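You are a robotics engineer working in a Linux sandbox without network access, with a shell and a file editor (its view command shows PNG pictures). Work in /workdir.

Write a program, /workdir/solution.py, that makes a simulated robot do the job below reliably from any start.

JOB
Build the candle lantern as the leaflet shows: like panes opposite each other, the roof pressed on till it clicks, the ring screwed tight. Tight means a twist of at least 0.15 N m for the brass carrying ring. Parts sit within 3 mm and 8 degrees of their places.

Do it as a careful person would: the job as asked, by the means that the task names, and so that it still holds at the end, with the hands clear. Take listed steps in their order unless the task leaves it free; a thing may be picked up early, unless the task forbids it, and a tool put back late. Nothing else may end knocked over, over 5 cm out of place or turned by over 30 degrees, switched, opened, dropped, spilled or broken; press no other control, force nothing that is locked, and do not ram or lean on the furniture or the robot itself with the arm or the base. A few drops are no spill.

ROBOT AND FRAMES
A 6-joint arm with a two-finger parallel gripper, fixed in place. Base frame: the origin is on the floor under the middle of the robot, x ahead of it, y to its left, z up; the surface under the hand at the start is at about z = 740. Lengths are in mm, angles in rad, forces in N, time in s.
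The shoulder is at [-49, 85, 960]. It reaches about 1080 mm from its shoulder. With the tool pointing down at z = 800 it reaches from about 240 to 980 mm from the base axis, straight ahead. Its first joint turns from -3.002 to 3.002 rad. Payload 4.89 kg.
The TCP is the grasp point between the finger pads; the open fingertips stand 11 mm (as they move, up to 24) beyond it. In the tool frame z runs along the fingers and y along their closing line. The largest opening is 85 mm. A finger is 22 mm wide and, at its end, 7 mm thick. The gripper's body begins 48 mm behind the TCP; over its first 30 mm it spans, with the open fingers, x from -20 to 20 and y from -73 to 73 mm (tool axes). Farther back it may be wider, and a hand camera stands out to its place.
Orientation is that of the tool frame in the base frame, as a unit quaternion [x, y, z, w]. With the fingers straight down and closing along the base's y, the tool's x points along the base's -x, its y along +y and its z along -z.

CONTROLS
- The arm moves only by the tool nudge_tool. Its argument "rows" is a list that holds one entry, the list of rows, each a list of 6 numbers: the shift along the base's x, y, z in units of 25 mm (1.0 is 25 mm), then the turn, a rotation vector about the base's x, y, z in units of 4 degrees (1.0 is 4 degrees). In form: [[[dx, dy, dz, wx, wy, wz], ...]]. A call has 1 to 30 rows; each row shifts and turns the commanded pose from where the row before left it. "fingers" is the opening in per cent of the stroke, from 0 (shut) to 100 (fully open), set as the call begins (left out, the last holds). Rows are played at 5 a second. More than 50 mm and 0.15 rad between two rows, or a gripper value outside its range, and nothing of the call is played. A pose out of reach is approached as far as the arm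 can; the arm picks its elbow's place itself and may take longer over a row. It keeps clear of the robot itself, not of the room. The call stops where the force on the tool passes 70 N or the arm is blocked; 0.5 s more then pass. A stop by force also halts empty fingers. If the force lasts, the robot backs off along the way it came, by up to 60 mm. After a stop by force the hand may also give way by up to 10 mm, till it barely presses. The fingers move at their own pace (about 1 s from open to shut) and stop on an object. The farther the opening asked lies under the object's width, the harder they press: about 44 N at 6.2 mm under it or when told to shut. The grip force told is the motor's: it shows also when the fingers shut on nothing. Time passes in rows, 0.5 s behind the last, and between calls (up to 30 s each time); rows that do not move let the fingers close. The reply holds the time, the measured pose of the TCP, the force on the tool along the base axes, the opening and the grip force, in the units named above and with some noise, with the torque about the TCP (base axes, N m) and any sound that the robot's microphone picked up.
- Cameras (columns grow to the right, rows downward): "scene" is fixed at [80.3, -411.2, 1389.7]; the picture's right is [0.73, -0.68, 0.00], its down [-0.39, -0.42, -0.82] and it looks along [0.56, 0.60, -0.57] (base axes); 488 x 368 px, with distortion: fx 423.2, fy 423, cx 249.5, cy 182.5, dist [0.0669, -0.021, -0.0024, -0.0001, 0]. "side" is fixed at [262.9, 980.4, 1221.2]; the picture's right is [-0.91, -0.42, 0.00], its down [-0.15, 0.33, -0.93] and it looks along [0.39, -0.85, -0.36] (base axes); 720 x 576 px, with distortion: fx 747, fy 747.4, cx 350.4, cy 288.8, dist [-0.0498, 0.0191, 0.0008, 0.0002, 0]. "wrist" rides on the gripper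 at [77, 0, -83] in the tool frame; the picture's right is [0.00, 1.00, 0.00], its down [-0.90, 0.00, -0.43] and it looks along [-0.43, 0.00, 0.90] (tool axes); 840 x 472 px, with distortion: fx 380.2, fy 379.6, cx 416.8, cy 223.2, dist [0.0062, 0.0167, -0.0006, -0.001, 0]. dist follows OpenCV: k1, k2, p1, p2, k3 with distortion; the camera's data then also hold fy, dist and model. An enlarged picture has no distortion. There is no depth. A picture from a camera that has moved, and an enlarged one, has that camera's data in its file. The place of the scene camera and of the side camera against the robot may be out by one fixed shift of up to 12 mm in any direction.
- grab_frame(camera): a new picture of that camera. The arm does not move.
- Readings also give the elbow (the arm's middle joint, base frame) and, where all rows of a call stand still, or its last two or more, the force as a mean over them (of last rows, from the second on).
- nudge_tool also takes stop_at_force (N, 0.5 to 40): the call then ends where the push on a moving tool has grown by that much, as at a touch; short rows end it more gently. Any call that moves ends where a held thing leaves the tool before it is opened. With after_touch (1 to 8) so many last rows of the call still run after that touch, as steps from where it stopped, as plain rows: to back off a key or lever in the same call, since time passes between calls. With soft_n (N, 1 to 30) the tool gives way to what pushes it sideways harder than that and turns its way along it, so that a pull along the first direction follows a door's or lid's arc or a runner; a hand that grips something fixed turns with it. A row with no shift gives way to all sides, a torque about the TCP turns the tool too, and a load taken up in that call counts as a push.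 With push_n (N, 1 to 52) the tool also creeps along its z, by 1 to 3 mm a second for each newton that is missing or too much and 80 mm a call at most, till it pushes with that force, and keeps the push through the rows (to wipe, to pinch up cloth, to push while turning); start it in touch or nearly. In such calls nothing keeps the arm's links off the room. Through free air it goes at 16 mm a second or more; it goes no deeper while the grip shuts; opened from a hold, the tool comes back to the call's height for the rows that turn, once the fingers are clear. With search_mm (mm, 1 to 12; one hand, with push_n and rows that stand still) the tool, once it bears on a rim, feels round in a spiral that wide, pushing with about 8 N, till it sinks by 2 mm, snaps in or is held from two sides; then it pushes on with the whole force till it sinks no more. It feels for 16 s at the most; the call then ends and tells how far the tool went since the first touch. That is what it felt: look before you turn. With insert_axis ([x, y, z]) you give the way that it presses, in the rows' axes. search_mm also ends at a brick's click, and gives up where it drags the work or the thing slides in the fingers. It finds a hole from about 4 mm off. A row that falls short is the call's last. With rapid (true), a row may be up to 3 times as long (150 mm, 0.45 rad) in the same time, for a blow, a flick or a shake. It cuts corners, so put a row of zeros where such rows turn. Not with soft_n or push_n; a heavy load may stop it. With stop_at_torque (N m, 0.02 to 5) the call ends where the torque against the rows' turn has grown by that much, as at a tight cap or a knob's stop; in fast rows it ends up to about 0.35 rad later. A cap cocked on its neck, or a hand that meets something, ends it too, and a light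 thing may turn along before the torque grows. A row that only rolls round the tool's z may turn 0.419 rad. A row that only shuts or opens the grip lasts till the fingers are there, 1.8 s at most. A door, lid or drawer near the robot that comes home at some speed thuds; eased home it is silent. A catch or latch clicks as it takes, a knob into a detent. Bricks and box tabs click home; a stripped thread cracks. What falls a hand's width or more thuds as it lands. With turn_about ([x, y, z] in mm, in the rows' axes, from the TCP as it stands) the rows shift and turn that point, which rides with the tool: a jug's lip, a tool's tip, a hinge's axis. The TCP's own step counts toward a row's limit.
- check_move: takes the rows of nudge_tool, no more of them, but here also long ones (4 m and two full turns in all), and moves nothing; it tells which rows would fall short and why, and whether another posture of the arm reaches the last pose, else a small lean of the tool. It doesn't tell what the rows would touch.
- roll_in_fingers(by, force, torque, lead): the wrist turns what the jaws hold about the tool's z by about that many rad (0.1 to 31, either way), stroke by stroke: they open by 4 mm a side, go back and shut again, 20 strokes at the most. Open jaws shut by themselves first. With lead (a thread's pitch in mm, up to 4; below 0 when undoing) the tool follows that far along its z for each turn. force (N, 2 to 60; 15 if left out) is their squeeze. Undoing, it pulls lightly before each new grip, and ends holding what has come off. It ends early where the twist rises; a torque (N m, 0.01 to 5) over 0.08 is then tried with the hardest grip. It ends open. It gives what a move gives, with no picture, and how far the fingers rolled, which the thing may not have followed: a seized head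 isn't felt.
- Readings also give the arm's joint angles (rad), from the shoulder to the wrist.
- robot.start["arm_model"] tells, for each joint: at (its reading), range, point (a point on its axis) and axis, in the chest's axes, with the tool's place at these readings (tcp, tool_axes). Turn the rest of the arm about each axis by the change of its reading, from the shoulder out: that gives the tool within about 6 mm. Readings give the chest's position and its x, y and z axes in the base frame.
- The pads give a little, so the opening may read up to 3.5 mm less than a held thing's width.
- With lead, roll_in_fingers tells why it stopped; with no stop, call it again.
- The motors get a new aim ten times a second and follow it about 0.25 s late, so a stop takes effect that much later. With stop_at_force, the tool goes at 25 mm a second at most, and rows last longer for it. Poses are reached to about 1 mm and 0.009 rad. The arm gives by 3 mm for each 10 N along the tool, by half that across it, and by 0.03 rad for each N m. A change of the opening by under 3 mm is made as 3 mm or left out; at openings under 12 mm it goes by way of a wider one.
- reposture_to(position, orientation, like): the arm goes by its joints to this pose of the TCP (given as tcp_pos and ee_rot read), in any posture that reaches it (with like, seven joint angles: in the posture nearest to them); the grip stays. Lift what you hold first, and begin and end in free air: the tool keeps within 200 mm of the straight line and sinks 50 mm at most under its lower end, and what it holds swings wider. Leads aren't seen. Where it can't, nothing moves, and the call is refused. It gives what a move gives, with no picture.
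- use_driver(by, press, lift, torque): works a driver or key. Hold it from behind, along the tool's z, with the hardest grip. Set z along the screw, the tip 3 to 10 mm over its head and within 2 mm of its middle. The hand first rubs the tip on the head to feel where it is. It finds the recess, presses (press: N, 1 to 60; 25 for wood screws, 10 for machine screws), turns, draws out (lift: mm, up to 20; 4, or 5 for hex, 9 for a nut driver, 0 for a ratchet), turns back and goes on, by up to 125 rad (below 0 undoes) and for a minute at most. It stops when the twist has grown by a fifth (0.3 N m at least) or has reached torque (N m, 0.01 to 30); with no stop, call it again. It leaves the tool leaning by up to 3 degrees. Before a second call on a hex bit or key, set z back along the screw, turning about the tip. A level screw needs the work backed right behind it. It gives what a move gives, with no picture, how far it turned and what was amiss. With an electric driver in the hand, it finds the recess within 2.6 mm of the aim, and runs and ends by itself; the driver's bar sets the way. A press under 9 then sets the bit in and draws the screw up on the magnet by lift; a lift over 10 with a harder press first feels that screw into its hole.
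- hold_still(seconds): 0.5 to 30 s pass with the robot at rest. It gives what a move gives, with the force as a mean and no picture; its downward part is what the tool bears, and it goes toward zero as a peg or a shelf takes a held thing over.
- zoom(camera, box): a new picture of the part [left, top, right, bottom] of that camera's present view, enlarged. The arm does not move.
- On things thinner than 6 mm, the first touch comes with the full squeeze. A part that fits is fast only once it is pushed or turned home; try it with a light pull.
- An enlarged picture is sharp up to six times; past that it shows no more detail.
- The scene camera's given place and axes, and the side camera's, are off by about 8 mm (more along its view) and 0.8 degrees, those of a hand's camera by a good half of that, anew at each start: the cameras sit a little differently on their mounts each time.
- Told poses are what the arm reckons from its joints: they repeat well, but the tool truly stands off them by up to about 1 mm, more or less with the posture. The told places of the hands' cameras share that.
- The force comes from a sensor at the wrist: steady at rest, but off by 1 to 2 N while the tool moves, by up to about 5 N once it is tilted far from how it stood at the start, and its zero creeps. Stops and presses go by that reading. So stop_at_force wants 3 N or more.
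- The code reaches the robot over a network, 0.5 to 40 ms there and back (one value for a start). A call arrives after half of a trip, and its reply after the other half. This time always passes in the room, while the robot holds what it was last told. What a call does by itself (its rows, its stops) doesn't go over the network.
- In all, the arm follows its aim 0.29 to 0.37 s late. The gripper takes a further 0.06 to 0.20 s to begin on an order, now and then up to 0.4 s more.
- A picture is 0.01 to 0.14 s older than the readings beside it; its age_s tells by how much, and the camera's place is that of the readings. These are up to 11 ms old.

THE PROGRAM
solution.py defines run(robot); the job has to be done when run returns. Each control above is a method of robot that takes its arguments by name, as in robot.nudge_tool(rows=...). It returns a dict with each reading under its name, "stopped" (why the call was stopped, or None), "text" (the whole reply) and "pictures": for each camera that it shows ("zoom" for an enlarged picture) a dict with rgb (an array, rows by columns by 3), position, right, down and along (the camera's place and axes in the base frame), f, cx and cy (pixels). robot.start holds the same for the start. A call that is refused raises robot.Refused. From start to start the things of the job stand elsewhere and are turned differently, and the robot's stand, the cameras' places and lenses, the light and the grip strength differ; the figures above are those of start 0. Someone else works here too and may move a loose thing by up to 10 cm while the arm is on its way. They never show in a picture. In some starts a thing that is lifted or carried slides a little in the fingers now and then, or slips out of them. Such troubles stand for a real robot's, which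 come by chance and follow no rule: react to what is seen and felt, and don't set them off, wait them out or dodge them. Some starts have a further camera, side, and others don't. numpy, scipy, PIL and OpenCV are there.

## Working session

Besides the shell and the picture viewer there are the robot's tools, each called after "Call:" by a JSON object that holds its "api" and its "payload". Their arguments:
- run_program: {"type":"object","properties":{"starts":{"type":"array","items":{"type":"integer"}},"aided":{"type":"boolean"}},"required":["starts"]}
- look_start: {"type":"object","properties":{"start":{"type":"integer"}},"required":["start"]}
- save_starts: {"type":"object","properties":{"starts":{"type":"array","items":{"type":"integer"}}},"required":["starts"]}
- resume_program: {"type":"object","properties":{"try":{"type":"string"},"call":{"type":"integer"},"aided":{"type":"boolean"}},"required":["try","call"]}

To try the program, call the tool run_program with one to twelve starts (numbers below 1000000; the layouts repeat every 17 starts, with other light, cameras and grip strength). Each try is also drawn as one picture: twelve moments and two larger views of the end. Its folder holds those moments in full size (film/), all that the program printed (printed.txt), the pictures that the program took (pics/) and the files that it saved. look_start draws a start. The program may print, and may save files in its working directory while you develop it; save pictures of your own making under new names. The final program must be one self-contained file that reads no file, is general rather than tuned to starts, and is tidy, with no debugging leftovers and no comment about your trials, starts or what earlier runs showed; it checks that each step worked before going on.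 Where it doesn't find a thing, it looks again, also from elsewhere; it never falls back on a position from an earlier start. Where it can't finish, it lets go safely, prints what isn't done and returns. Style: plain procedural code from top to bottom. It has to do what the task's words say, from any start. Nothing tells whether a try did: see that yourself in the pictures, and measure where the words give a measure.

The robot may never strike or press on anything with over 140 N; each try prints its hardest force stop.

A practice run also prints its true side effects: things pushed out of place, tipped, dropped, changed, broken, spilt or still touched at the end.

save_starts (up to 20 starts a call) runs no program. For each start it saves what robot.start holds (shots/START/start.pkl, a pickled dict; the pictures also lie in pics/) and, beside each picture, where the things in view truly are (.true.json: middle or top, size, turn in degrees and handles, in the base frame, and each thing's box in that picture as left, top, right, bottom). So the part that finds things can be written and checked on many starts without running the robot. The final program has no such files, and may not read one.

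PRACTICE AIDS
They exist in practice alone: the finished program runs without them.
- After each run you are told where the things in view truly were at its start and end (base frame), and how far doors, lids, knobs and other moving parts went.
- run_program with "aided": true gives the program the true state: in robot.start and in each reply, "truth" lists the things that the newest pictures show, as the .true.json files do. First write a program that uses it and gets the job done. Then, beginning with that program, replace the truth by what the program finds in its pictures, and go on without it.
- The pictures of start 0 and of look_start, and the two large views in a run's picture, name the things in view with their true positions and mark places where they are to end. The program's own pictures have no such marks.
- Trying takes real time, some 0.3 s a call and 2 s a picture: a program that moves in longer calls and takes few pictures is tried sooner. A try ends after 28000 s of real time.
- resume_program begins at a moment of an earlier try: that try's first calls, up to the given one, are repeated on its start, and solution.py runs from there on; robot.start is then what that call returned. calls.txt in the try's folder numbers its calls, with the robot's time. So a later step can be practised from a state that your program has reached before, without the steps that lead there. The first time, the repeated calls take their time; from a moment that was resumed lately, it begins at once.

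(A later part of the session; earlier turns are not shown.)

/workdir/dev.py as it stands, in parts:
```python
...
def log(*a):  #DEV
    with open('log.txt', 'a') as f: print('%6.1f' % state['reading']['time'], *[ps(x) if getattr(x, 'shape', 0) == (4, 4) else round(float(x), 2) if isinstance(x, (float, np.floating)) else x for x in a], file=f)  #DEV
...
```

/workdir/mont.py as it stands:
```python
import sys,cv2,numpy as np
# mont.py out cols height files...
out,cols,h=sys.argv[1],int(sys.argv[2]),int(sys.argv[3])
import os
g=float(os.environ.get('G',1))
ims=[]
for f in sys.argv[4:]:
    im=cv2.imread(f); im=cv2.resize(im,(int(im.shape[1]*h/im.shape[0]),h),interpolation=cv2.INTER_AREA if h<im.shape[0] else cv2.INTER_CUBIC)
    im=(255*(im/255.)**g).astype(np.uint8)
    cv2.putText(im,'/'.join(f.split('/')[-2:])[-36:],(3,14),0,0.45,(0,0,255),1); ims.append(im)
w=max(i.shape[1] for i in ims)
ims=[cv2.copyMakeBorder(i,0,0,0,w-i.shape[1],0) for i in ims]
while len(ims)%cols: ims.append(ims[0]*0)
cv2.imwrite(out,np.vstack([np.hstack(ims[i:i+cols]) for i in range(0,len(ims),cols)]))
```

```bash
cd /workdir && grep -h -E "calibrated" runs/01[45]_*/log.txt | cut -c1-200; echo; grep -n -A60 "grip roof" runs/015_start9/log.txt | cut -c1-220 | head -70; cat t4.py; ls runs/015_start9 | head -20; ls runs/015_start9/pics | head
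```

```text
  59.2 calibrated [784.7 224.8 740. ] yaw 22.7 tilt 0.0 0.79 [ 1.2  3.3 -0.5] [-1.8 -1.6 -1.4] ['d002', 'd003', 'd004']
  59.7 calibrated [628.3 220.5 740. ] yaw -1.5 tilt 0.0 0.85 [-3.  -2.  -4.5] [ 1.6  1.  -6. ] ['d002', 'd003', 'd004']
  61.6 calibrated [519.1 572.9 740. ] yaw 20.8 tilt 0.0 0.72 [0.9 2.8 2.9] [ 1.4 -0.9 -0. ] ['d002', 'd003', 'd004']
  58.8 calibrated [559.6 246.3 740. ] yaw -0.5 tilt 0.0 0.79 [2.3 0.4 0.6] [-1.   2.6 -6.3] ['d002', 'd003', 'd004']
  64.1 calibrated [582.5 446.3 740. ] yaw 26.2 tilt 0.0 0.85 [-4.  -2.4  0.2] [0.9 8.8 0.3] ['d002', 'd003', 'd004']
  63.6 calibrated [519.1 572.9 740. ] yaw 20.7 tilt 0.0 0.72 [0.8 2.7 2.8] [ 1.4 -0.9  0.2] ['d002', 'd003', 'd004']
  61.0 calibrated [559.6 246.2 740. ] yaw -0.5 tilt 0.0 0.74 [2.4 0.5 0.6] [-0.8  2.4 -6.1] ['d002', 'd003', 'd004']
  80.3 calibrated [571.  220.1 740. ] yaw 13.3 tilt 0.0 0.75 [-3.5  1.4 11.4] [ 1.2 -2.5  3.2] ['d005', 'd006', 'd007']
  58.5 calibrated [705.1 146.9 740. ] yaw 38.2 tilt 0.0 0.88 [-7.  -4.   2.3] [-0.6  0.5  0.3] ['d002', 'd003', 'd004']
  60.8 calibrated [598.8 338.7 740. ] yaw 78.8 tilt 0.0 0.74 [-0.8 -2.3 -4.1] [ 1.2 -2.5  0.4] ['d002', 'd003', 'd004']

94: 365.8 grip roof [664.8 140.4 800.4] yaw -19.4 tilt 180.0 47.96 0
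95- 371.0   there roof [-0.4  0.  -0.9] 0.96 d048
96- 380.5    settle 5 [-0.2 -0.3 -0.9] [0.2 0.2 0.1]
97- 380.5   there roof [-0.2  0.4 -0.2] 0.99 d049
98- 382.2   shut 38.1 [-0.3  0.1 61.1] yaw -0.1 tilt 179.7 [-0.4, 0.6, -0.2]
99- 387.8    TRUE held [-0.4  0.4 -3.8] 0
100- 387.8   hold roof [-1.8  0.  -1.9] [0.45, 0.49, 0.37, 0.34, 0.33] free [-3.7  0.  -0.4] yaw 0.0 tilt 0.4 0.48 d050
101- 389.2   lantern [-0.1 -0.4  0. ] yaw 0.1 tilt 0.0 0.93 d051
102- 390.6    settle 0 [0.  0.1 0.1] [-0.  -0.4  0.1]
103- 392.9   down roof (0, 0) True 5.31 [0.2, 0.8, -0.1]
104- 392.9    TRUE held [ 0.9  0.4 -1.3] 1
105- 392.9   hold roof [-1.3  0.1  0.6] [0.48, 0.38, 0.35, 0.24, 0.48] free [-1.5  0.1 -0.1] yaw 0.0 tilt 1.4 0.49 d052
106- 396.5    TRUE held [ 2.5  0.3 -2.6] 2
107- 396.5   hold roof [-0.4  0.1  0.7] [0.47, 0.31, 0.28, 0.25, 0.47] free [-2.1  0.1  1.4] yaw -0.0 tilt 1.3 0.42 d053
108- 398.1   lantern [ 0.1  0.1 -0. ] yaw 0.0 tilt 0.0 0.95 d054
109- 400.6    settle 1 [ 0.1 -0.1  0.1] [ 0.1 -0.4  0.1]
110- 402.5   down roof (0, 0) True 7.13 [0.8, 1.5, -1.5]
111- 402.5    TRUE held [ 3.4  0.3 -3.1] 2
112- 402.5   hold roof [-0.9  0.   0.5] [0.46, 0.38, 0.34, 0.33, 0.46] free [-1.1  0.1 -0.5] yaw 0.0 tilt 2.1 0.49 d055
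113- 406.1    TRUE held [ 4.1 -0.1 -3.8] 2
114- 406.1   hold roof [-0.8 -0.1  0.4] [0.46, 0.34, 0.31, 0.26, 0.44] free [-2.3 -0.2  0.6] yaw 0.0 tilt 2.4 0.44 d056
115- 407.7   lantern [ 0.1 -0.2 -0. ] yaw -0.0 tilt 0.0 0.95 d057
116- 414.9    settle 6 [ 0.6  0.1 -0.3] [-0.3  0.4  0.1]
117- 416.8   down roof (0, 0) True 8.46 [0.2, 0.3, -1.8]
118- 416.8    TRUE held [ 4.4 -0.1 -3.4] 3
119- 416.8   hold roof [-0.6 -0.1  0.5] [0.45, 0.39, 0.37, 0.36, 0.45] free [-0.9 -0.2 -0.5] yaw -0.0 tilt 2.5 0.5 d058
120- 420.1    TRUE held [ 5.1  0.2 -4.2] 2
121- 420.1   hold roof [ 0.3  0.1 -0.7] [0.41, 0.34, 0.31, 0.26, 0.42] free [ 0.1  0.2 -1.7] yaw 0.0 tilt 2.0 0.44 d059
122- 421.5   lantern [-0.1  0.2 -0. ] yaw 0.0 tilt 0.0 0.95 d060
123- 424.8    settle 2 [-0.  -0.2 -0. ] [-0.1  0.1  0.1]
124- 426.7   down roof (1.5, 0) True 8.43 [0.5, 1.0, -1.3]
125- 426.7    TRUE held [ 4.6  0.5 -3.4] 3
126- 426.7   hold roof [-1.3 -0.1  1.1] [0.4, 0.33, 0.32, 0.31, 0.41] free [-1.6  0.   0.2] yaw 0.0 tilt 2.4 0.46 d061
127- 430.1    TRUE held [ 5.3  0.5 -4.4] 2
128- 430.1   hold roof [ 0.1  0.  -0.8] [0.37, 0.31, 0.29, 0.25, 0.38] free [ 1.1  0.2 -2.1] yaw -0.0 tilt 1.0 0.39 d062
129- 431.7   lantern [-0.1 -0.1 -0. ] yaw -0.0 tilt 0.0 0.96 d063
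130- 433.9    settle 1 [-0.2  0.2  0.2] [-0.2  0.2  0.2]
131- 435.5   down roof (-1.5, 0) True 9.69 [0.1, 0.3, -1.6]
132- 435.5    TRUE held [ 5.1  0.4 -4.7] 3
133- 435.5   hold roof [-0.   0.1 -0. ] [0.43, 0.34, 0.34, 0.32, 0.43] free [-0.2  0.3 -0.9] yaw -0.0 tilt 2.2 0.48 d064
134- 438.9    TRUE held [ 5.8 -0.4 -4. ] 2
135- 438.9   hold roof [ 0.2  0.  -0.4] [0.39, 0.28, 0.3, 0.27, 0.38] free [ 0.3  0.2 -1.4] yaw -0.0 tilt 2.0 0.4 d065
136- 440.3   lantern [ 0.1 -0.1  0. ] yaw -0.0 tilt 0.0 0.9 d066
137- 443.8    settle 2 [-0.2  0.3 -0.4] [0.3 0.3 0.1]
138- 445.4   down roof (0, 1.5) True 9.65 [0.5, -1.1, -1.1]
139- 445.4    TRUE held [ 5.6 -0.1 -4.6] 3
140- 445.4   hold roof [-1.   0.1  0.9] [0.39, 0.3, 0.27, 0.26, 0.38] free [-1.2  0.5  0.1] yaw 0.0 tilt 1.9 0.45 d067
141- 448.8    TRUE held [ 5.1 -0.3 -5. ] 2
142- 448.8   hold roof [ 0.2 -0.  -0.8] [0.4, 0.28, 0.3, 0.29, 0.39] free [ 0.   0.1 -1.5] yaw -0.0 tilt 2.1 0.43 d068
143- 450.4   lantern [0. 0. 0.] yaw 0.0 tilt 0.0 0.93 d069
144- 456.7    settle 5 [-0.2  0.1  0.8] [-0.1 -0.2  0.1]
145- 458.3   down roof (0, -1.5) True 9.54 [0.6, 0.8, -1.8]
146- 458.3    TRUE held [ 5.   0.2 -4.5] 3
147- 458.3   hold roof [ 0.2  0.1 -0.3] [0.48, 0.32, 0.3, 0.28, 0.39] free [-1.6  0.2 -0. ] yaw -0.0 tilt 2.7 0.44 d070
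148- 461.7    TRUE held [ 4.6 -0.1 -4.4] 3
149- 461.7   hold roof [ 0.  -0.1 -0.2] [0.39, 0.32, 0.32, 0.28, 0.39] free [-0.3 -0.1 -1. ] yaw -0.0 tilt 2.5 0.42 d071
150- 463.1   lantern [-0.  -0.1 -0. ] yaw 0.1 tilt 0.0 0.95 d072
151- 469.5    settle 5 [0.2 0.5 0. ] [0.3 0.5 0.3]
152- 471.6   down roof (3, 0) True 7.38 [1.1, 0.9, 0.0]
153- 471.6    TRUE held [ 4.6  0.  -2.3] 3
154- 471.6   hold roof [ 0.1 -0.   1.1] [0.39, 0.31, 0.32, 0.25, 0.39] free [-0.1 -0.   0.4] yaw 0.0 tilt 1.7 0.42 d073
from dev import *
from lay import truth
def setup():
    state.update(eye=np.eye(4),held=None,places={},shoulder=np.array([60,0,960.]),contents={'lantern':{},'rack':{f'{k} pane':shift(0,y,8) for k,y in enumerate((-60,-20,20,60))}}); state['eye error']=5
MOUNT=shift(76.8,0.9,-83.7); MOUNT[:3,:3]=Rotation.from_matrix(np.c_[[0.0018,1,-0.0005],[-0.9021,0.0014,-0.4315],[-0.4315,0.0012,0.9021]]).as_matrix()
def told(p):
    T=shift(*p['position']); T[:3,:3]=Rotation.from_matrix(np.c_[p['right'],p['down'],p['along']]).as_matrix(); return T
def load(f,opening=85,mount=MOUNT):
    p=pickle.load(open(f,'rb')); T=told(p)@inv(mount)
    state['reading']=dict(tcp_pos=T[:3,3],ee_rot=Rotation.from_matrix(T[:3,:3]).as_quat(),opening=opening,time=0)
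    return make_view(p)
if __name__=='__main__':
    import glob
    setup(); state['eye']=pickle.load(open('E0.pkl','rb'))[0]; state['eye error']=1; ims=[]
    for f in sorted(glob.glob('runs/003_start0/fing*.pkl')):
        v=load(f,int(f.split('fing')[1][:-4])*.85); im=(255*(v['rgb'][...,::-1]/255)**.5).astype(np.uint8).copy()
        cv2.drawContours(im,cv2.findContours(v['hidden'],cv2.RETR_LIST,cv2.CHAIN_APPROX_NONE)[0],-1,(0,0,255)); ims.append(im[220:])
    cv2.imwrite('v/a.png',np.vstack([np.hstack(ims[k:k+2]) for k in range(0,len(ims)-1,2)]))
calls.txt
d001_exlantern.jpg
d002_cal.jpg
d003_cal.jpg
d004_cal.jpg
d005_excup.jpg
d006_thcup.jpg
d007_thcup.jpg
d008_hocup.jpg
d009_la.jpg
d010_thcup.jpg
d011_exlantern.jpg
d012_excandle.jpg
d013_thcandle.jpg
d014_thcandle.jpg
d015_hocandle.jpg
d016_la.jpg
d017_thcandle.jpg
d018_exlantern.jpg
d019_exrack.jpg
000_scene.json
000_scene.png
000_side.json
000_side.png
000_wrist.json
000_wrist.png
005_wrist.json
005_wrist.png
007_wrist.json
007_wrist.png
```

```bash
cd /workdir && ls runs/015_start9/pics | wc -l; ls runs/015_start9/pics | sed -n 20,40p | tr '\n' ' '; cat runs/015_start9/pics/$(ls runs/015_start9/pics | grep zoom.json | head -1) | tr -d ' \n' | cut -c1-700; echo; sed -n 1,8p runs/015_start9/calls.txt | cut -c1-300; ls runs/015_start9 | grep -v '^d0'
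```

```text
582
019_wrist.png 022_wrist.json 022_wrist.png 024_wrist.json 024_wrist.png 027_zoom.json 027_zoom.png 029_zoom.json 029_zoom.png 032_zoom.json 032_zoom.png 034_zoom.json 034_zoom.png 037_zoom.json 037_zoom.png 039_zoom.json 039_zoom.png 042_zoom.json 042_zoom.png 045_zoom.json 045_zoom.png {"position":[545.6,327.7,1105.1],"right":[-0.3406,0.9402,-0.0068],"down":[0.8482,0.3103,0.4293],"along":[0.4056,0.1404,-0.9032],"f":674.2,"cx":417.0,"cy":395.5,"age_s":0.03}

1 1.1 s nudge_tool
2 2.7 s nudge_tool
3 5.1 s nudge_tool
4 5.1 s grab_frame
5 7.3 s nudge_tool
6 7.3 s grab_frame
7 9.5 s nudge_tool
8 9.5 s grab_frame
calls.txt
d100_horoof.jpg
d101_horoof.jpg
d102_la.jpg
d103_horoof.jpg
d104_horoof.jpg
d105_la.jpg
d106_horoof.jpg
d107_horoof.jpg
d108_la.jpg
d109_horoof.jpg
d110_horoof.jpg
d111_la.jpg
d112_horoof.jpg
d113_horoof.jpg
d114_la.jpg
d115_horoof.jpg
d116_horoof.jpg
d117_la.jpg
d118_horoof.jpg
d119_horoof.jpg
d120_la.jpg
d121_horoof.jpg
d122_horoof.jpg
d123_la.jpg
d124_horoof.jpg
d125_horoof.jpg
d126_la.jpg
d127_horoof.jpg
d128_horoof.jpg
d129_la.jpg
d130_horoof.jpg
d131_horoof.jpg
d132_la.jpg
d133_horoof.jpg
d134_horoof.jpg
d135_la.jpg
d136_horoof.jpg
d137_horoof.jpg
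d138_la.jpg
d139_horoof.jpg
d140_horoof.jpg
d141_la.jpg
d142_horoof.jpg
d143_horoof.jpg
d144_la.jpg
d145_horoof.jpg
d146_horoof.jpg
d147_la.jpg
d148_horoof.jpg
d149_horoof.jpg
d150_la.jpg
d151_horoof.jpg
d152_horoof.jpg
d153_la.jpg
d154_horoof.jpg
d155_horoof.jpg
d156_la.jpg
d157_horoof.jpg
d158_horoof.jpg
d159_la.jpg
d160_horoof.jpg
d161_horoof.jpg
d162_la.jpg
d163_horoof.jpg
d164_horoof.jpg
d165_la.jpg
d166_horoof.jpg
d167_horoof.jpg
d168_la.jpg
d169_horoof.jpg
d170_horoof.jpg
d171_la.jpg
d172_horoof.jpg
d173_horoof.jpg
d174_la.jpg
d175_horoof.jpg
d176_horoof.jpg
d177_la.jpg
d178_horoof.jpg
d179_horoof.jpg
d180_la.jpg
d181_horoof.jpg
d182_horoof.jpg
d183_la.jpg
d184_horoof.jpg
d185_horoof.jpg
d186_la.jpg
d187_horoof.jpg
d188_horoof.jpg
d189_la.jpg
d190_horoof.jpg
d191_horoof.jpg
d192_la.jpg
d193_horoof.jpg
d194_horoof.jpg
d195_la.jpg
d196_horoof.jpg
d197_horoof.jpg
d198_la.jpg
d199_horoof.jpg
d200_horoof.jpg
d201_la.jpg
d202_horoof.jpg
d203_horoof.jpg
d204_la.jpg
d205_horoof.jpg
d206_horoof.jpg
d207_la.jpg
d208_horoof.jpg
d209_horoof.jpg
d210_la.jpg
d211_horoof.jpg
d212_horoof.jpg
d213_la.jpg
d214_horoof.jpg
d215_horoof.jpg
d216_la.jpg
d217_horoof.jpg
d218_horoof.jpg
d219_la.jpg
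d220_horoof.jpg
d221_horoof.jpg
d222_la.jpg
d223_horoof.jpg
d224_horoof.jpg
d225_la.jpg
d226_horoof.jpg
d227_horoof.jpg
d228_la.jpg
d229_horoof.jpg
d230_horoof.jpg
d231_la.jpg
d232_horoof.jpg
d233_horoof.jpg
d234_la.jpg
d235_horoof.jpg
d236_horoof.jpg
d237_la.jpg
d238_horoof.jpg
d239_horoof.jpg
d240_la.jpg
d241_horoof.jpg
d242_horoof.jpg
d243_la.jpg
d244_horoof.jpg
d245_horoof.jpg
d246_la.jpg
d247_horoof.jpg
d248_horoof.jpg
d249_la.jpg
d250_horoof.jpg
d251_horoof.jpg
d252_la.jpg
d253_horoof.jpg
d254_horoof.jpg
d255_la.jpg
d256_horoof.jpg
d257_horoof.jpg
d258_la.jpg
d259_horoof.jpg
d260_horoof.jpg
d261_la.jpg
d262_horoof.jpg
d263_horoof.jpg
d264_la.jpg
d265_horoof.jpg
film
film.png
log.txt
map.pkl
pics
printed.txt
solution.py
```

```bash
cd /workdir && rm -f v/a.png && python3 mont.py v/a.png 3 330 runs/015_start7/d005_cal.jpg runs/015_start7/d006_cal.jpg runs/015_start4/d002_cal.jpg runs/015_start9/d050_horoof.jpg runs/015_start9/d049_throof.jpg runs/015_start9/d051_la.jpg
```

```text
(no output)
```

View /workdir/v/a.png

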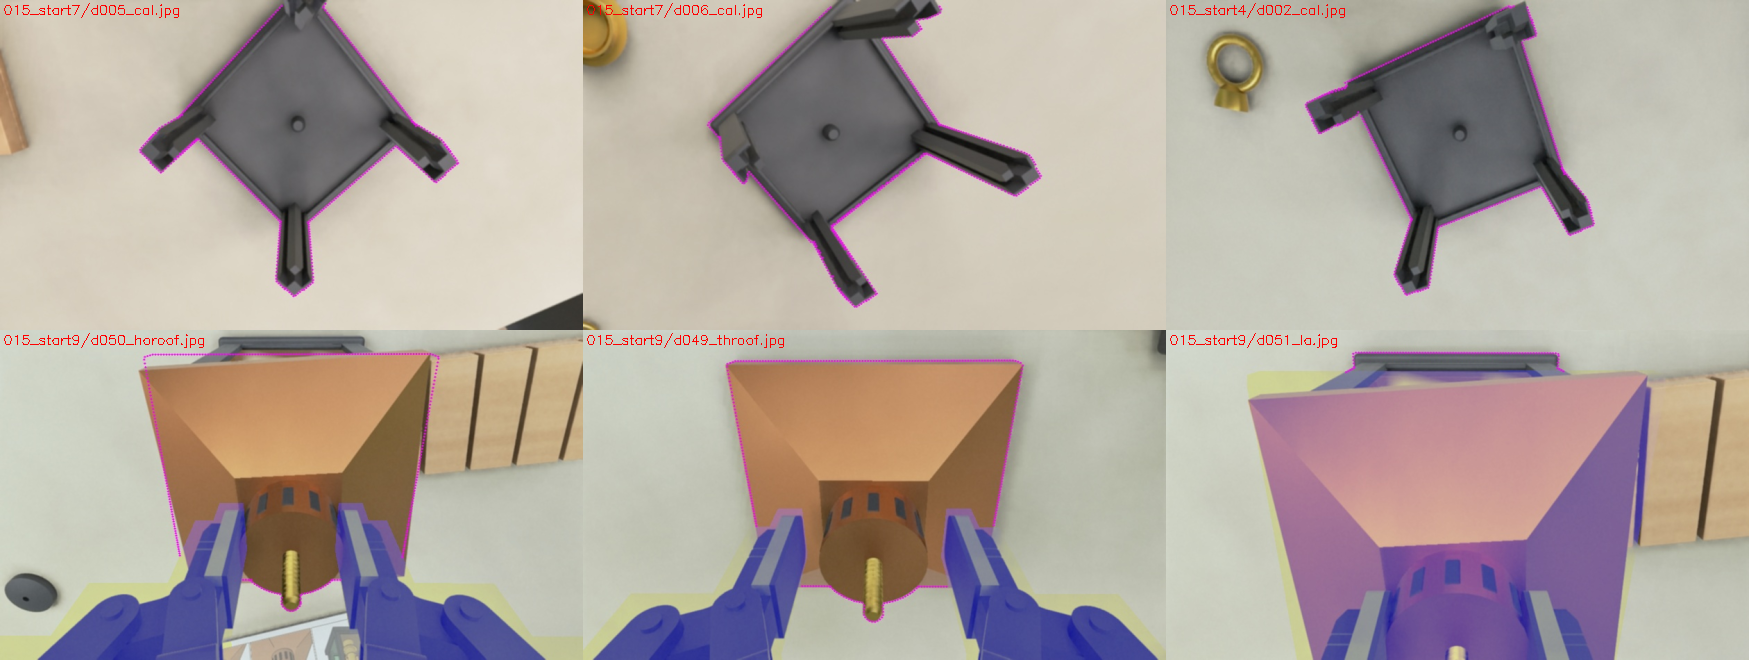

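```bash
cd /workdir && for r in runs/01[45]_*; do grep -h -B1 "  hold" $r/log.txt | grep -v '^--' | python3 -c "
import sys,re
L=sys.stdin.read().split('\n'); prev=''
n=0
for l in L:
    if 'TRUE' in l: prev=l[l.index('['):]; continue
    m=re.search(r'hold (\w+) \[(.*?)\] \[(.*?)\] free \[(.*?)\] yaw (\S+) tilt (\S+) (\S+)',l)
    if not m: continue
    d=[float(x) for x in m.group(2).split()]; s=max(float(x) for x in m.group(3).split(','))
    if (abs(d[2])>2.5 or s<0.75 or float(m.group(6))>1.5) and n<8: print('$r'[5:], l[:150], 'TRUE', prev); n+=1
    prev=''
"; done; grep -h "  hold" runs/01[45]_*/log.txt | python3 -c "
import sys,re,collections
D=collections.defaultdict(list)
for l in sys.stdin:
    m=re.search(r'hold (\w+) \[(.*?)\] \[(.*?)\] free',l); D[m.group(1)].append(max(float(x) for x in m.group(3).split(',')))
for k,v in D.items(): print(k, sorted(v)[:40] if k!='roof' else sorted(v)[-8:])
"
```

```text
014_start1   82.0   hold cup [-0.  -0.  -0.3] [0.95, 0.95, 0.94, 0.13, 0.95] free [-0.1 -0.1 -1.5] yaw -0.0 tilt 2.8 0.94 d008 TRUE [-1.2  0.4  0.1] 0
014_start1  394.9   hold roof [-0.   0.1 -0.2] [0.52, 0.52, 0.41, 0.41, 0.52] free [-0.8  0.2 -0. ] yaw -0.0 tilt 0.8 0.89 d052 TRUE [ 0.1  0.7 -0.7] 0
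014_start2  254.2   hold edge [ 0.  -0.2 -3.7] [1.0] free [-0.1 -0.4 -3. ] yaw -0.0 tilt 0.1 1.0 d031 TRUE [ 0.7 -0.1 -2.2] 0
015_start11  297.7   hold edge [ 0.  -0.1 -0.4] [0.56] free [-0.  -0.2 -0. ] yaw -0.0 tilt 0.2 0.62 d031 TRUE [ 0.3 -0.4 -0.8] 0
015_start11  351.6   hold edge [-0.  -0.2  1.1] [0.55] free [-0.  -0.4  1.4] yaw 0.0 tilt 0.2 0.71 d038 TRUE [-0.4 -1.   0.2] 0
015_start11  406.6   hold edge [-0.  -0.2 -0.2] [0.58] free [-0.1 -0.3  0.2] yaw 0.0 tilt 0.0 0.9 d045 TRUE [-0.9 -0.1  0.2] 0
015_start11  460.6   hold edge [ 0.  -0.2  0.1] [0.56] free [-0.  -0.4  0.3] yaw 0.0 tilt 0.0 0.93 d052 TRUE [-0.1 -0.  -0.5] 1
015_start4  154.7   hold cup [-0.2 -0.   0.6] [0.89, 0.89, 0.86, 0.16, 0.88] free [ 0.1 -0.1 -1. ] yaw 0.0 tilt 3.0 0.94 d011 TRUE [ 0.2 -0.7  0.6] 0
015_start4  201.9   hold candle [-0.4 -0.1 -3.5] [0.97, 0.97, 0.97, 0.37, 0.97] free [-0.5 -0.2 -3.4] yaw 0.0 tilt 0.1 0.97 d018 TRUE [-0.4  0.1 -4.3] 0
015_start4  298.0   hold edge [ 0.  -0.1  2.6] [1.0] free [-0.1 -0.1  3.1] yaw 0.0 tilt 0.0 1.0 d032 TRUE [-0.  -0.2  0.4] 0
015_start6  179.8   hold edge [-0.   0.   0.4] [0.55] free [-0.1  0.1  0.7] yaw 0.0 tilt 0.0 0.57 d022 TRUE [-0.  -0.1 -0. ] 0
015_start6  231.2   hold edge [0.  0.1 1.3] [0.55] free [-0.1  0.2  1.6] yaw -0.0 tilt 0.0 0.56 d029 TRUE [-0.3  0.4  1.1] 0
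015_start6  283.5   hold edge [-0.   0.1 -3.8] [0.52] free [-0.1  0.1 -3.4] yaw 0.0 tilt 0.0 0.52 d036 TRUE [-0.5 -0.5 -4.9] 0
015_start6  388.5   hold roof [-0.6  0.1 -1.8] [0.46, 0.44, 0.37, 0.21, 0.35] free [-1.6  0.2 -0.9] yaw -0.0 tilt 0.0 0.53 d050 TRUE [ 0.9 -0.3 -2.7] 0
015_start7  112.1   hold cup [ 0.  -0.2 -0.1] [0.91, 0.91, 0.86, 0.07, 0.91] free [ 0.3 -0.2 -1.4] yaw 0.0 tilt 2.7 0.93 d011 TRUE [-0.1  0.  -0.4] 0
015_start7  297.2   hold edge [ 0.  -0.2 -0. ] [0.73] free [-0.2 -0.4  0.8] yaw -0.0 tilt 0.0 1.0 d039 TRUE [ 0.  -0.3  0.1] 0
015_start8  130.1   hold candle [ 0.1 -0.1 -3.1] [0.92, 0.92, 0.92, 0.42, 0.92] free [ 0.1 -0.1 -3.1] yaw -0.0 tilt 0.0 0.92 d015 TRUE [-0.7  0.6 -3.8] 0
015_start9   90.2   hold cup [0.1 0.1 0.5] [0.82, 0.82, 0.14, 0.1, 0.82] free [ 0.5  0.1 -1.3] yaw -0.0 tilt 3.4 0.9 d008 TRUE [ 0.5 -0.1  0. ] 0
015_start9  143.1   hold candle [-0.9  0.2 -3. ] [0.93, 0.95, 0.94, 0.42, 0.93] free [-1.1  0.3 -3. ] yaw 0.0 tilt 0.6 0.95 d015 TRUE [-1.2  0.3 -2.8] 0
015_start9  387.8   hold roof [-1.8  0.  -1.9] [0.45, 0.49, 0.37, 0.34, 0.33] free [-3.7  0.  -0.4] yaw 0.0 tilt 0.4 0.48 d050 TRUE [-0.4  0.4 -3.8] 0
015_start9  392.9   hold roof [-1.3  0.1  0.6] [0.48, 0.38, 0.35, 0.24, 0.48] free [-1.5  0.1 -0.1] yaw 0.0 tilt 1.4 0.49 d052 TRUE [ 0.9  0.4 -1.3] 1
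015_start9  396.5   hold roof [-0.4  0.1  0.7] [0.47, 0.31, 0.28, 0.25, 0.47] free [-2.1  0.1  1.4] yaw -0.0 tilt 1.3 0.42 d053 TRUE [ 2.5  0.3 -2.6] 2
015_start9  402.5   hold roof [-0.9  0.   0.5] [0.46, 0.38, 0.34, 0.33, 0.46] free [-1.1  0.1 -0.5] yaw 0.0 tilt 2.1 0.49 d055 TRUE [ 3.4  0.3 -3.1] 2
015_start9  406.1   hold roof [-0.8 -0.1  0.4] [0.46, 0.34, 0.31, 0.26, 0.44] free [-2.3 -0.2  0.6] yaw 0.0 tilt 2.4 0.44 d056 TRUE [ 4.1 -0.1 -3.8] 2
015_start9  416.8   hold roof [-0.6 -0.1  0.5] [0.45, 0.39, 0.37, 0.36, 0.45] free [-0.9 -0.2 -0.5] yaw -0.0 tilt 2.5 0.5 d058 TRUE [ 4.4 -0.1 -3.4] 3
cup [0.82, 0.89, 0.91, 0.92, 0.92, 0.92, 0.92, 0.95]
candle [0.85, 0.92, 0.92, 0.93, 0.95, 0.95, 0.97, 0.97]
edge [0.52, 0.55, 0.55, 0.55, 0.56, 0.56, 0.58, 0.73, 0.86, 0.86, 0.9, 0.95, 0.98, 0.98, 0.98, 0.98, 0.98, 0.98, 0.98, 1.0, 1.0, 1.0, 1.0, 1.0, 1.0, 1.0, 1.0, 1.0, 1.0, 1.0, 1.0, 1.0]
roof [0.49, 0.52, 0.87, 0.88, 0.88, 0.89, 0.93, 0.95]
cowl [0.86, 0.9, 0.9, 0.91, 0.92, 0.93]
ring [0.8, 0.8, 0.81, 0.81, 0.81, 0.81, 0.82, 0.82, 0.82, 0.82, 0.82, 0.82, 0.91, 0.95, 0.96, 0.97]
```

```bash
cd /workdir && cat > st.py <<'EOF'
import sys,re,glob,collections
D=collections.defaultdict(list)
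for pat in sys.argv[1:]:
  for f in sorted(glob.glob('runs/%s*/log.txt'%pat)):
    held=False
    for l in open(f):
        if '  shut' in l: held=True
        if ' grip ' in l or 'SETBACK' in l or 'set down' in l: held=False
        m=re.search(r'there (\w+) \[(.*?)\] (\S+)',l)
        if m: D[('placed ' if held else 'there ')+m.group(1)].append(float(m.group(3)))
        m=re.search(r'examine (\w+) .*tilt \S+ \[(.*?)\]',l)
        if m: D['examine '+m.group(1)].append(max(float(x) for x in m.group(2).split(',')))
        m=re.search(r'   lantern .*tilt \S+ (\S+)',l)
        if m: D['check lantern'].append(float(m.group(1)))
        m=re.search(r'hold (\w+) .*support (\S+)',l)
        if m: D['hold '+m.group(1)].append(float(m.group(2)))
        m=re.search(r'down (?:\w+ \w+ )?(\w+) \(.*\) True (\S+)',l)
        if m: D['down '+m.group(1)].append(float(m.group(2)))
for k in sorted(D):
    v=sorted(D[k]); print(k,len(v),v[:10],'med',v[len(v)//2],v[-3:])
EOF
python3 st.py 014 015_start[4678] 015_start11; grep -h -B8 -A3 "SETBACK the ring" runs/015_start[68]/log.txt | cut -c1-250
```

```text
check lantern 64 [0.72, 0.77, 0.77, 0.78, 0.79, 0.81, 0.82, 0.83, 0.84, 0.84] med 0.94 [0.98, 0.99, 0.99]
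down candle 7 [0.0, 0.23, 0.32, 0.33, 0.35, 0.47, 0.71] med 0.33 [0.35, 0.47, 0.71]
down cowl 6 [-0.52, 0.18, 0.21, 0.34, 0.85, 0.95] med 0.34 [0.34, 0.85, 0.95]
down cup 7 [-0.4, -0.17, -0.11, 0.28, 0.32, 0.47, 0.55] med 0.28 [0.32, 0.47, 0.55]
down pane 27 [-0.78, -0.6, -0.55, -0.14, -0.11, -0.05, -0.05, 0.12, 0.2, 0.22] med 0.41 [1.9, 2.21, 2.21]
down ring 11 [-0.26, -0.04, 0.08, 0.24, 0.58, 1.07, 3.79, 3.94, 3.96, 3.97] med 1.07 [3.96, 3.97, 4.19]
down roof 6 [2.09, 2.4, 2.56, 2.61, 2.64, 2.69] med 2.61 [2.61, 2.64, 2.69]
examine candle 7 [0.86, 0.99, 1.0, 1.0, 1.0, 1.0, 1.0] med 1.0 [1.0, 1.0, 1.0]
examine cowl 6 [1.0, 1.0, 1.0, 1.0, 1.0, 1.0] med 1.0 [1.0, 1.0, 1.0]
examine cup 22 [0.0, 0.7, 0.86, 0.92, 0.93, 0.93, 0.94, 0.95, 0.95, 0.97] med 1.0 [1.0, 1.0, 1.0]
examine lantern 71 [0.53, 0.53, 0.6, 0.62, 0.66, 0.71, 0.75, 0.77, 0.84, 0.87] med 0.97 [1.0, 1.0, 1.0]
examine rack 36 [0.72, 0.72, 0.74, 0.76, 0.77, 0.78, 0.79, 0.79, 0.81, 0.82] med 0.88 [0.92, 0.92, 0.93]
examine ring 21 [0.84, 0.85, 0.88, 0.9, 0.91, 0.91, 0.92, 0.92, 0.93, 0.93] med 0.94 [0.99, 1.0, 1.0]
examine roof 6 [0.77, 1.0, 1.0, 1.0, 1.0, 1.0] med 1.0 [1.0, 1.0, 1.0]
placed candle 7 [0.76, 0.77, 0.78, 0.79, 0.8, 0.8, 0.8] med 0.79 [0.8, 0.8, 0.8]
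placed cowl 6 [0.88, 0.89, 0.93, 0.95, 0.96, 0.96] med 0.95 [0.95, 0.96, 0.96]
placed cup 7 [0.88, 0.93, 0.94, 0.94, 0.94, 0.94, 0.96] med 0.94 [0.94, 0.94, 0.96]
placed edge 27 [0.78, 0.86, 0.87, 0.88, 0.89, 0.9, 0.9, 0.91, 0.91, 0.91] med 0.94 [1.0, 1.0, 1.0]
placed ring 18 [0.88, 0.89, 0.9, 0.91, 0.91, 0.92, 0.98, 0.98, 0.98, 0.98] med 0.98 [1.0, 1.0, 1.0]
placed roof 6 [0.92, 0.96, 0.98, 0.99, 0.99, 1.0] med 0.99 [0.99, 0.99, 1.0]
there candle 14 [0.65, 0.66, 0.78, 0.8, 0.82, 0.86, 0.9, 0.91, 0.91, 0.91] med 0.91 [0.93, 0.95, 0.95]
there cowl 12 [0.87, 0.88, 0.89, 0.89, 0.9, 0.9, 0.9, 0.92, 0.93, 0.94] med 0.9 [0.94, 0.97, 0.97]
there cup 39 [0.0, 0.06, 0.6, 0.62, 0.62, 0.63, 0.63, 0.64, 0.66, 0.67] med 0.91 [0.95, 0.96, 0.96]
there edge 56 [0.81, 0.81, 0.82, 0.82, 0.83, 0.84, 0.84, 0.85, 0.85, 0.85] med 0.93 [0.99, 0.99, 0.99]
there ring 28 [0.92, 0.93, 0.94, 0.96, 0.97, 0.97, 0.98, 0.98, 0.98, 0.98] med 0.99 [1.0, 1.0, 1.0]
there roof 12 [0.82, 0.82, 0.83, 0.89, 0.91, 0.93, 0.95, 0.96, 0.98, 0.98] med 0.95 [0.98, 0.99, 0.99]
 477.3   set down [500.8 420.1 752. ] yaw 46.2 tilt 99.8 0.65
 482.3 examine ring [501.5 419.5 750.5] yaw 47.0 tilt 99.4 [0.97, 0.96] d064
 482.3 spot [520.7 440.2 740. ] yaw 47.0 tilt 0.0 [520.7 440.2 740. ] yaw 47.0 tilt 0.0
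 492.6   there ring [0.1 0.1 0.1] 0.99 d065
 496.6    settle 1 [ 0.   0.2 -0.1] [ 0.  -0.2  0.6]
 496.6   there ring [0.1 0.1 0.1] 0.99 d066
 498.4   shut 38.1 [12.7  0.1 39.7] yaw -0.6 tilt 134.8 [0.8, 0.5, -1.3]
 499.9    !! [528.6, 448.4, 801.8] 3.5 [0.3, -0.4, -1.7] ['stopped in row 6: the held thing left the tool; the commanded pose is now the measured one']
 505.6 SETBACK the ring slipped out of the fingers
 509.0 examine ring [506.1 423.8 750.5] yaw 52.6 tilt 99.4 [0.99, 0.61] d067
 509.0 spot [523.3 446.2 740. ] yaw 52.6 tilt 0.0 [523.3 446.2 740. ] yaw 52.6 tilt 0.0
 520.7   there ring [0.  0.1 0. ] 0.99 d068
--
 488.3   set down [597.3 617.1 750.7] yaw -37.2 tilt 99.5 0.05
 494.7 examine ring [596.8 616.8 750.5] yaw -35.6 tilt 99.4 [0.91, 0.71, 0.91] d064
 494.7 spot [619.7 600.3 740. ] yaw -35.6 tilt 0.0 [619.7 600.3 740. ] yaw -35.6 tilt 0.0
 506.3   there ring [ 0.4 -0.3  0.6] 0.99 d065
 516.1    settle 7 [-0.4 -0.5  0.8] [-0.1  0.5  0.3]
 516.1   there ring [ 0.4 -0.3  0.7] 0.99 d066
 517.8   shut 37.6 [13.6 -1.1 40. ] yaw -0.4 tilt 135.5 [-2.0, 1.1, 0.1]
 521.8    !! [620.1, 599.1, 802.4] 0.0 [0.0, 0.7, -0.3] ['stopped in row 9: the held thing left the tool; the commanded pose is now the measured one']
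 525.8 SETBACK the ring slipped out of the fingers
 530.5 examine ring [601.1 609.8 750.5] yaw -22.8 tilt 99.4 [0.99, 0.99, 0.66] d067
 530.5 spot [627.2 598.9 740. ] yaw -22.8 tilt 0.0 [627.2 598.9 740. ] yaw -42.8 tilt 0.0
 537.6   there ring [-0.2 -0.4 -0. ] 0.94 d068
```

```bash
cd /workdir && for r in 014_start1 014_start2 015_start6 015_start7 015_start8 015_start11; do echo == $r; awk '/grip ring/{p=1} p' runs/$r/log.txt | awk '/stroke 1 /{exit} {print}' | grep -E "grip|TRUE|hold|down|settle|stroke|lantern" | cut -c1-170 | tail -22; done
```

```text
== 014_start1
 533.0 grip ring [630.3 433.1 780.9] yaw 95.0 tilt 180.0 40.98 0
 547.7    settle 5 [0.5 0.  0.3] [-0.2 -0.1  0.4]
 555.9    TRUE held [-0.6  0.1  0.7] 0
 555.9   hold ring [-0.  -0.1  0.2] [0.8, 0.81, 0.34, 0.19, 0.81] free [-0.1 -0.1  0.4] yaw 0.0 tilt 0.1 0.8 d070
 557.5   lantern [ 0.2 -0.1  1.2] yaw -0.0 tilt 0.0 0.98 d071
 561.1    settle 2 [-0.1  0.3  0.1] [ 0.  -0.1  0.2]
 563.8   down ring (0, 0) True 0.58 [-0.2, -0.9, -0.1]
 567.4   stroke 0 [784.5 224.2 971.5] yaw -87.2 tilt 179.9 [-0.1, -4.1, 4.3] [0.1, 0.0, 0.06] 37.3
 577.1    settle 2 [ 0.   0.3 -0.2] [0.1 0.2 0.1]
== 014_start2
 538.5 grip ring [634.3 529.3 780.9] yaw -39.9 tilt 180.0 89.41 0
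 554.6    settle 6 [-0.3 -0.1  0.2] [ 0.1 -0.  -0.3]
 566.2    TRUE held [-0.4  0.1  0.1] 0
 566.2   hold ring [ 0.   0.3 -0.5] [0.95, 0.95, 0.39, 0.38, 0.95] free [-0.4  0.3  0. ] yaw 0.0 tilt 0.1 0.96 d071
 567.9   lantern [-0.2  0.3  1.2] yaw -0.0 tilt 0.0 0.95 d072
 572.5    settle 3 [-0.1 -0.2 -0.4] [-0.2  0.1 -0.3]
 574.7   down ring (0, 0) True -0.04 [-3.4, -1.6, 0.2]
 578.4   stroke 0 [628.6 220.3 971.7] yaw -81.4 tilt 180.0 [-3.4, -1.6, 3.1] [-0.13, 0.08, 0.02] 37.2
 588.5    settle 2 [ 0.2 -0.1 -0.2] [ 0.  -0.2 -0. ]
== 015_start6
 548.7 grip ring [522.7 445.5 781.5] yaw 48.8 tilt 179.9 44.06 0
 557.7    settle 1 [ 0.1  0.3 -0. ] [ 0.3  0.3 -0.3]
 566.9    TRUE held [-0.3 -0.  -0. ] 1
 566.9   hold ring [-0.2  0.1 -0.3] [0.95, 0.95, 0.39, 0.39, 0.96] free [-0.4  0.2 -0.1] yaw 0.0 tilt 0.1 0.96 d073
 568.6   lantern [-0.  -0.1  1. ] yaw 0.1 tilt 0.0 0.85 d074
 570.1    settle 0 [ 0.1 -0.1 -0.2] [-0.2  0.3  0.2]
 572.2   down ring (0, 0) True 0.24 [-0.2, -0.5, 0.5]
 576.3   stroke 0 [559.8 246.1 972.3] yaw -79.3 tilt 179.4 [-0.8, -0.7, 3.4] [0.11, -0.02, 0.04] 37.1
 591.3    settle 7 [ 0.4  0.3 -0.8] [-0.  -0.   0.2]
== 015_start7
 546.7 grip ring [761.2  38.9 781. ] yaw 80.9 tilt 179.8 93.45 0
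 565.7    settle 7 [ 0.4 -0.  -0.8] [ 0.3 -0.2  0.1]
 573.9    TRUE held [-0.3  0.5  0.8] 0
 573.9   hold ring [-0.1 -0.2 -0.3] [0.91, 0.91, 0.34, 0.23, 0.91] free [-0.1 -0.2 -0.3] yaw 0.0 tilt 0.5 0.91 d073
 575.6   lantern [0.  0.4 0.5] yaw 0.0 tilt 0.0 0.94 d074
 578.1    settle 1 [0.1 0.3 0.3] [-0.4  0.2  0.1]
 580.3   down ring (0, 0) True -0.26 [0.8, 0.1, 0.4]
 584.0   stroke 0 [570.6 220.3 972.4] yaw -76.6 tilt 179.5 [-3.8, 1.6, 3.2] [0.02, 0.08, 0.03] 37.2
 597.4    settle 5 [-0.1  0.3  0.5] [ 0.2 -0.1  0.2]
== 015_start8
 663.3   hold ring [ 0.4 -0.1 -0.6] [0.81, 0.82, 0.36, 0.23, 0.81] free [ 0.4 -0.1 -0.3] yaw 0.0 tilt 0.2 0.82 d084
 666.6    TRUE held [-0.1  0.4 -0.2] 5
 666.6   hold ring [-0.3  0.1  0.5] [0.81, 0.39, 0.39, 0.23, 0.82] free [-0.4  0.1  0.7] yaw -0.0 tilt 0.0 0.81 d085
 668.2   lantern [0.2 0.1 1.6] yaw -0.0 tilt 0.0 0.87 d086
 673.6    settle 4 [ 0.3  0.3 -0.2] [ 0.4 -0.1  0.3]
 675.3   down ring (1.5, 0) True 3.97 [0.4, -0.4, 0.7]
 675.3    TRUE held [-0.1  0.  -0.5] 5
 675.3   hold ring [ 0.   0.1 -0.4] [0.81, 0.81, 0.35, 0.22, 0.81] free [ 0.   0.1 -0.3] yaw -0.0 tilt 0.1 0.81 d087
 678.7    TRUE held [0.5 0.3 0.4] 5
 678.7   hold ring [-0.  -0.2  0.2] [0.8, 0.5, 0.36, 0.23, 0.8] free [-0.1 -0.2  0.2] yaw -0.0 tilt 0.2 0.81 d088
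 680.3   lantern [0.1 0.6 1.3] yaw 0.1 tilt 0.0 0.94 d089
 686.7    settle 5 [ 0.1 -0.1  0.1] [-0.1  0.  -0.1]
 688.5   down ring (-1.5, 0) True 3.79 [0.6, 0.5, 0.5]
 688.5    TRUE held [ 0.2  0.  -0.3] 5
 688.5   hold ring [ 0.1 -0.1  0.2] [0.82, 0.45, 0.36, 0.23, 0.82] free [ 0.2 -0.1  0.2] yaw 0.0 tilt 0.2 0.82 d090
 691.9    TRUE held [0.3 0.7 0. ] 5
 691.9   hold ring [-0.1  0.2  0.2] [0.8, 0.82, 0.38, 0.22, 0.8] free [-0.1  0.3  0.2] yaw -0.0 tilt 0.1 0.81 d091
 693.5   lantern [-0.2  0.1  1.5] yaw -0.0 tilt 0.0 0.96 d092
 697.9    settle 3 [-0.3 -0.2  0. ] [ 0.2 -0.2 -0.1]
 699.9   down ring (0, 1.5) True 1.07 [3.3, 1.9, -1.9]
 703.9   stroke 0 [704.8 147.2 970.4] yaw -91.8 tilt 179.6 [3.0, -1.4, 4.1] [0.13, -0.11, 0.04] 37.2
 713.7    settle 2 [0.1 0.3 0.1] [0.4 0.2 0.1]
== 015_start11
 674.5 grip ring [541.1 200.5 781.3] yaw 38.5 tilt 179.8 81.25 0
 687.4    settle 4 [ 0.2 -0.1 -0.2] [ 0.1  0.3 -0.3]
 697.6    TRUE held [-0.7  0.2  0.2] 0
 697.6   hold ring [-0.1 -0.2 -0.1] [0.97, 0.97, 0.39, 0.26, 0.96] free [-0.1 -0.2 -0. ] yaw -0.0 tilt 0.0 0.97 d079
 699.3   lantern [-0.8  0.   1. ] yaw 0.1 tilt 0.0 0.93 d080
 703.9    settle 3 [ 0.1 -0.3 -0.3] [0.1 0.1 0.1]
 706.6   down ring (0, 0) True 0.08 [0.8, -0.5, 0.8]
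 710.6   stroke 0 [582.3 445.8 971.9] yaw -64.0 tilt 179.8 [3.2, -2.3, 2.9] [0.03, 0.09, 0.02] 37.1
 719.7    settle 1 [-0.1  0.   0.4] [-0.   0.2 -0.1]
```

```bash
cd /workdir && awk '/530.5 examine ring/{p=1} p' runs/015_start8/log.txt | head -60 | cut -c1-170; rm -f v/a.png; python3 mont.py v/a.png 3 330 $(ls runs/015_start8/d07[4-9]*.jpg)
```

```text
 530.5 examine ring [601.1 609.8 750.5] yaw -22.8 tilt 99.4 [0.99, 0.99, 0.66] d067
 530.5 spot [627.2 598.9 740. ] yaw -22.8 tilt 0.0 [627.2 598.9 740. ] yaw -42.8 tilt 0.0
 537.6   there ring [-0.2 -0.4 -0. ] 0.94 d068
 545.4    settle 5 [ 0.1 -0.3 -0.5] [-0.4 -0.2  0.1]
 545.4   there ring [-0.  -0.5 -0. ] 0.92 d069
 547.6   shut 37.6 [28.  -0.8 14.1] yaw 0.1 tilt 80.4 [0.0, -0.4, -0.4]
 556.0   set down [606.7 618.4 750.7] yaw -42.5 tilt 99.4 0.75
 562.4 examine ring [606.8 618.7 750.7] yaw -42.1 tilt 99.4 [0.92, 0.93] d070
 562.4 spot [627.7 599.7 740. ] yaw -42.1 tilt 0.0 [627.7 599.7 740. ] yaw -42.1 tilt 0.0
 573.9   there ring [ 0.3 -0.7  0.5] 0.99 d071
 583.7    settle 7 [-0.3  0.3  0.1] [-0.1  0.   0. ]
 583.7   there ring [ 0.2 -0.9  0.4] 0.96 d072
 585.4   shut 37.6 [13.2 -0.9 40.5] yaw -0.1 tilt 135.0 [-1.9, 1.2, -0.6]
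 596.8   set down [627.9 599.5 741.3] yaw -42.1 tilt 0.1 2.25
 607.6 examine ring [627.7 599.6 740. ] yaw 140.8 tilt 0.0 [0.94, 0.94] d073
 607.6 grip ring [627.7 599.6 781. ] yaw -39.2 tilt 180.0 53.84 0
 613.8   there ring [-0.2 -0.2  0. ] 0.99 d074
 623.2    settle 6 [-0.3 -0.3  0.4] [-0.1 -0.3  0.4]
 623.2   there ring [-0.2 -0.4  0.1] 0.99 d075
 624.9   shut 37.2 [-0.1 -0.9 40.7] yaw -0.6 tilt 179.7 [-0.2, -0.1, 0.2]
 634.5    TRUE held [0.  0.5 1.1] 5
 634.5   hold ring [-0.  -0.1  1.6] [0.81, 0.34, 0.36, 0.25, 0.81] free [-0.1 -0.1  1.7] yaw -0.0 tilt 0.2 0.8 d076
 636.0   lantern [0.2 0.6 0.9] yaw 0.0 tilt 0.0 0.84 d077
 639.3    settle 2 [-0.   0.3  0.2] [-0.3 -0.1 -0.1]
 641.1   down ring (0, 0) True 3.96 [0.7, -0.4, 0.2]
 641.1    TRUE held [-0.1  0.4 -0.5] 4
 641.1   hold ring [ 0.1  0.2 -0.1] [0.81, 0.82, 0.35, 0.24, 0.81] free [ 0.1  0.2 -0. ] yaw 0.0 tilt 0.4 0.81 d078
 644.5    TRUE held [-0.2  0.5  0.6] 5
 644.5   hold ring [-0.1 -0.2  0.2] [0.81, 0.49, 0.35, 0.23, 0.81] free [-0.3 -0.2  0.4] yaw -0.0 tilt 0.1 0.82 d079
 646.0   lantern [ 0.1 -0.6  1.2] yaw -0.0 tilt 0.0 0.84 d080
 649.5    settle 2 [ 0.2 -0.1  0.5] [-0.3 -0.2 -0.1]
 651.2   down ring (0, 0) True 3.94 [0.2, 0.2, 0.6]
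 651.2    TRUE held [-0.   0.5 -0.4] 4
 651.2   hold ring [ 0.   0.2 -0.2] [0.82, 0.82, 0.34, 0.23, 0.81] free [-0.   0.3 -0.1] yaw 0.0 tilt 0.2 0.81 d081
 654.6    TRUE held [ 0.7 -0.   0.1] 5
 654.6   hold ring [-0.  -0.3  0.2] [0.8, 0.48, 0.37, 0.22, 0.8] free [-0.1 -0.4  0.3] yaw -0.0 tilt 0.1 0.81 d082
 656.1   lantern [-0.3 -0.5  1.5] yaw 0.0 tilt 0.0 0.86 d083
 661.4    settle 4 [-0.2  0.4 -0.6] [-0.1  0.1 -0.1]
 663.3   down ring (0, 0) True 4.19 [0.2, -0.4, 0.7]
 663.3    TRUE held [ 0.2  0.5 -0.7] 5
 663.3   hold ring [ 0.4 -0.1 -0.6] [0.81, 0.82, 0.36, 0.23, 0.81] free [ 0.4 -0.1 -0.3] yaw 0.0 tilt 0.2 0.82 d084
 666.6    TRUE held [-0.1  0.4 -0.2] 5
 666.6   hold ring [-0.3  0.1  0.5] [0.81, 0.39, 0.39, 0.23, 0.82] free [-0.4  0.1  0.7] yaw -0.0 tilt 0.0 0.81 d085
 668.2   lantern [0.2 0.1 1.6] yaw -0.0 tilt 0.0 0.87 d086
 673.6    settle 4 [ 0.3  0.3 -0.2] [ 0.4 -0.1  0.3]
 675.3   down ring (1.5, 0) True 3.97 [0.4, -0.4, 0.7]
 675.3    TRUE held [-0.1  0.  -0.5] 5
 675.3   hold ring [ 0.   0.1 -0.4] [0.81, 0.81, 0.35, 0.22, 0.81] free [ 0.   0.1 -0.3] yaw -0.0 tilt 0.1 0.81 d087
 678.7    TRUE held [0.5 0.3 0.4] 5
 678.7   hold ring [-0.  -0.2  0.2] [0.8, 0.5, 0.36, 0.23, 0.8] free [-0.1 -0.2  0.2] yaw -0.0 tilt 0.2 0.81 d088
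 680.3   lantern [0.1 0.6 1.3] yaw 0.1 tilt 0.0 0.94 d089
 686.7    settle 5 [ 0.1 -0.1  0.1] [-0.1  0.  -0.1]
 688.5   down ring (-1.5, 0) True 3.79 [0.6, 0.5, 0.5]
 688.5    TRUE held [ 0.2  0.  -0.3] 5
 688.5   hold ring [ 0.1 -0.1  0.2] [0.82, 0.45, 0.36, 0.23, 0.82] free [ 0.2 -0.1  0.2] yaw 0.0 tilt 0.2 0.82 d090
 691.9    TRUE held [0.3 0.7 0. ] 5
 691.9   hold ring [-0.1  0.2  0.2] [0.8, 0.82, 0.38, 0.22, 0.8] free [-0.1  0.3  0.2] yaw -0.0 tilt 0.1 0.81 d091
 693.5   lantern [-0.2  0.1  1.5] yaw -0.0 tilt 0.0 0.96 d092
 697.9    settle 3 [-0.3 -0.2  0. ] [ 0.2 -0.2 -0.1]
 699.9   down ring (0, 1.5) True 1.07 [3.3, 1.9, -1.9]
```

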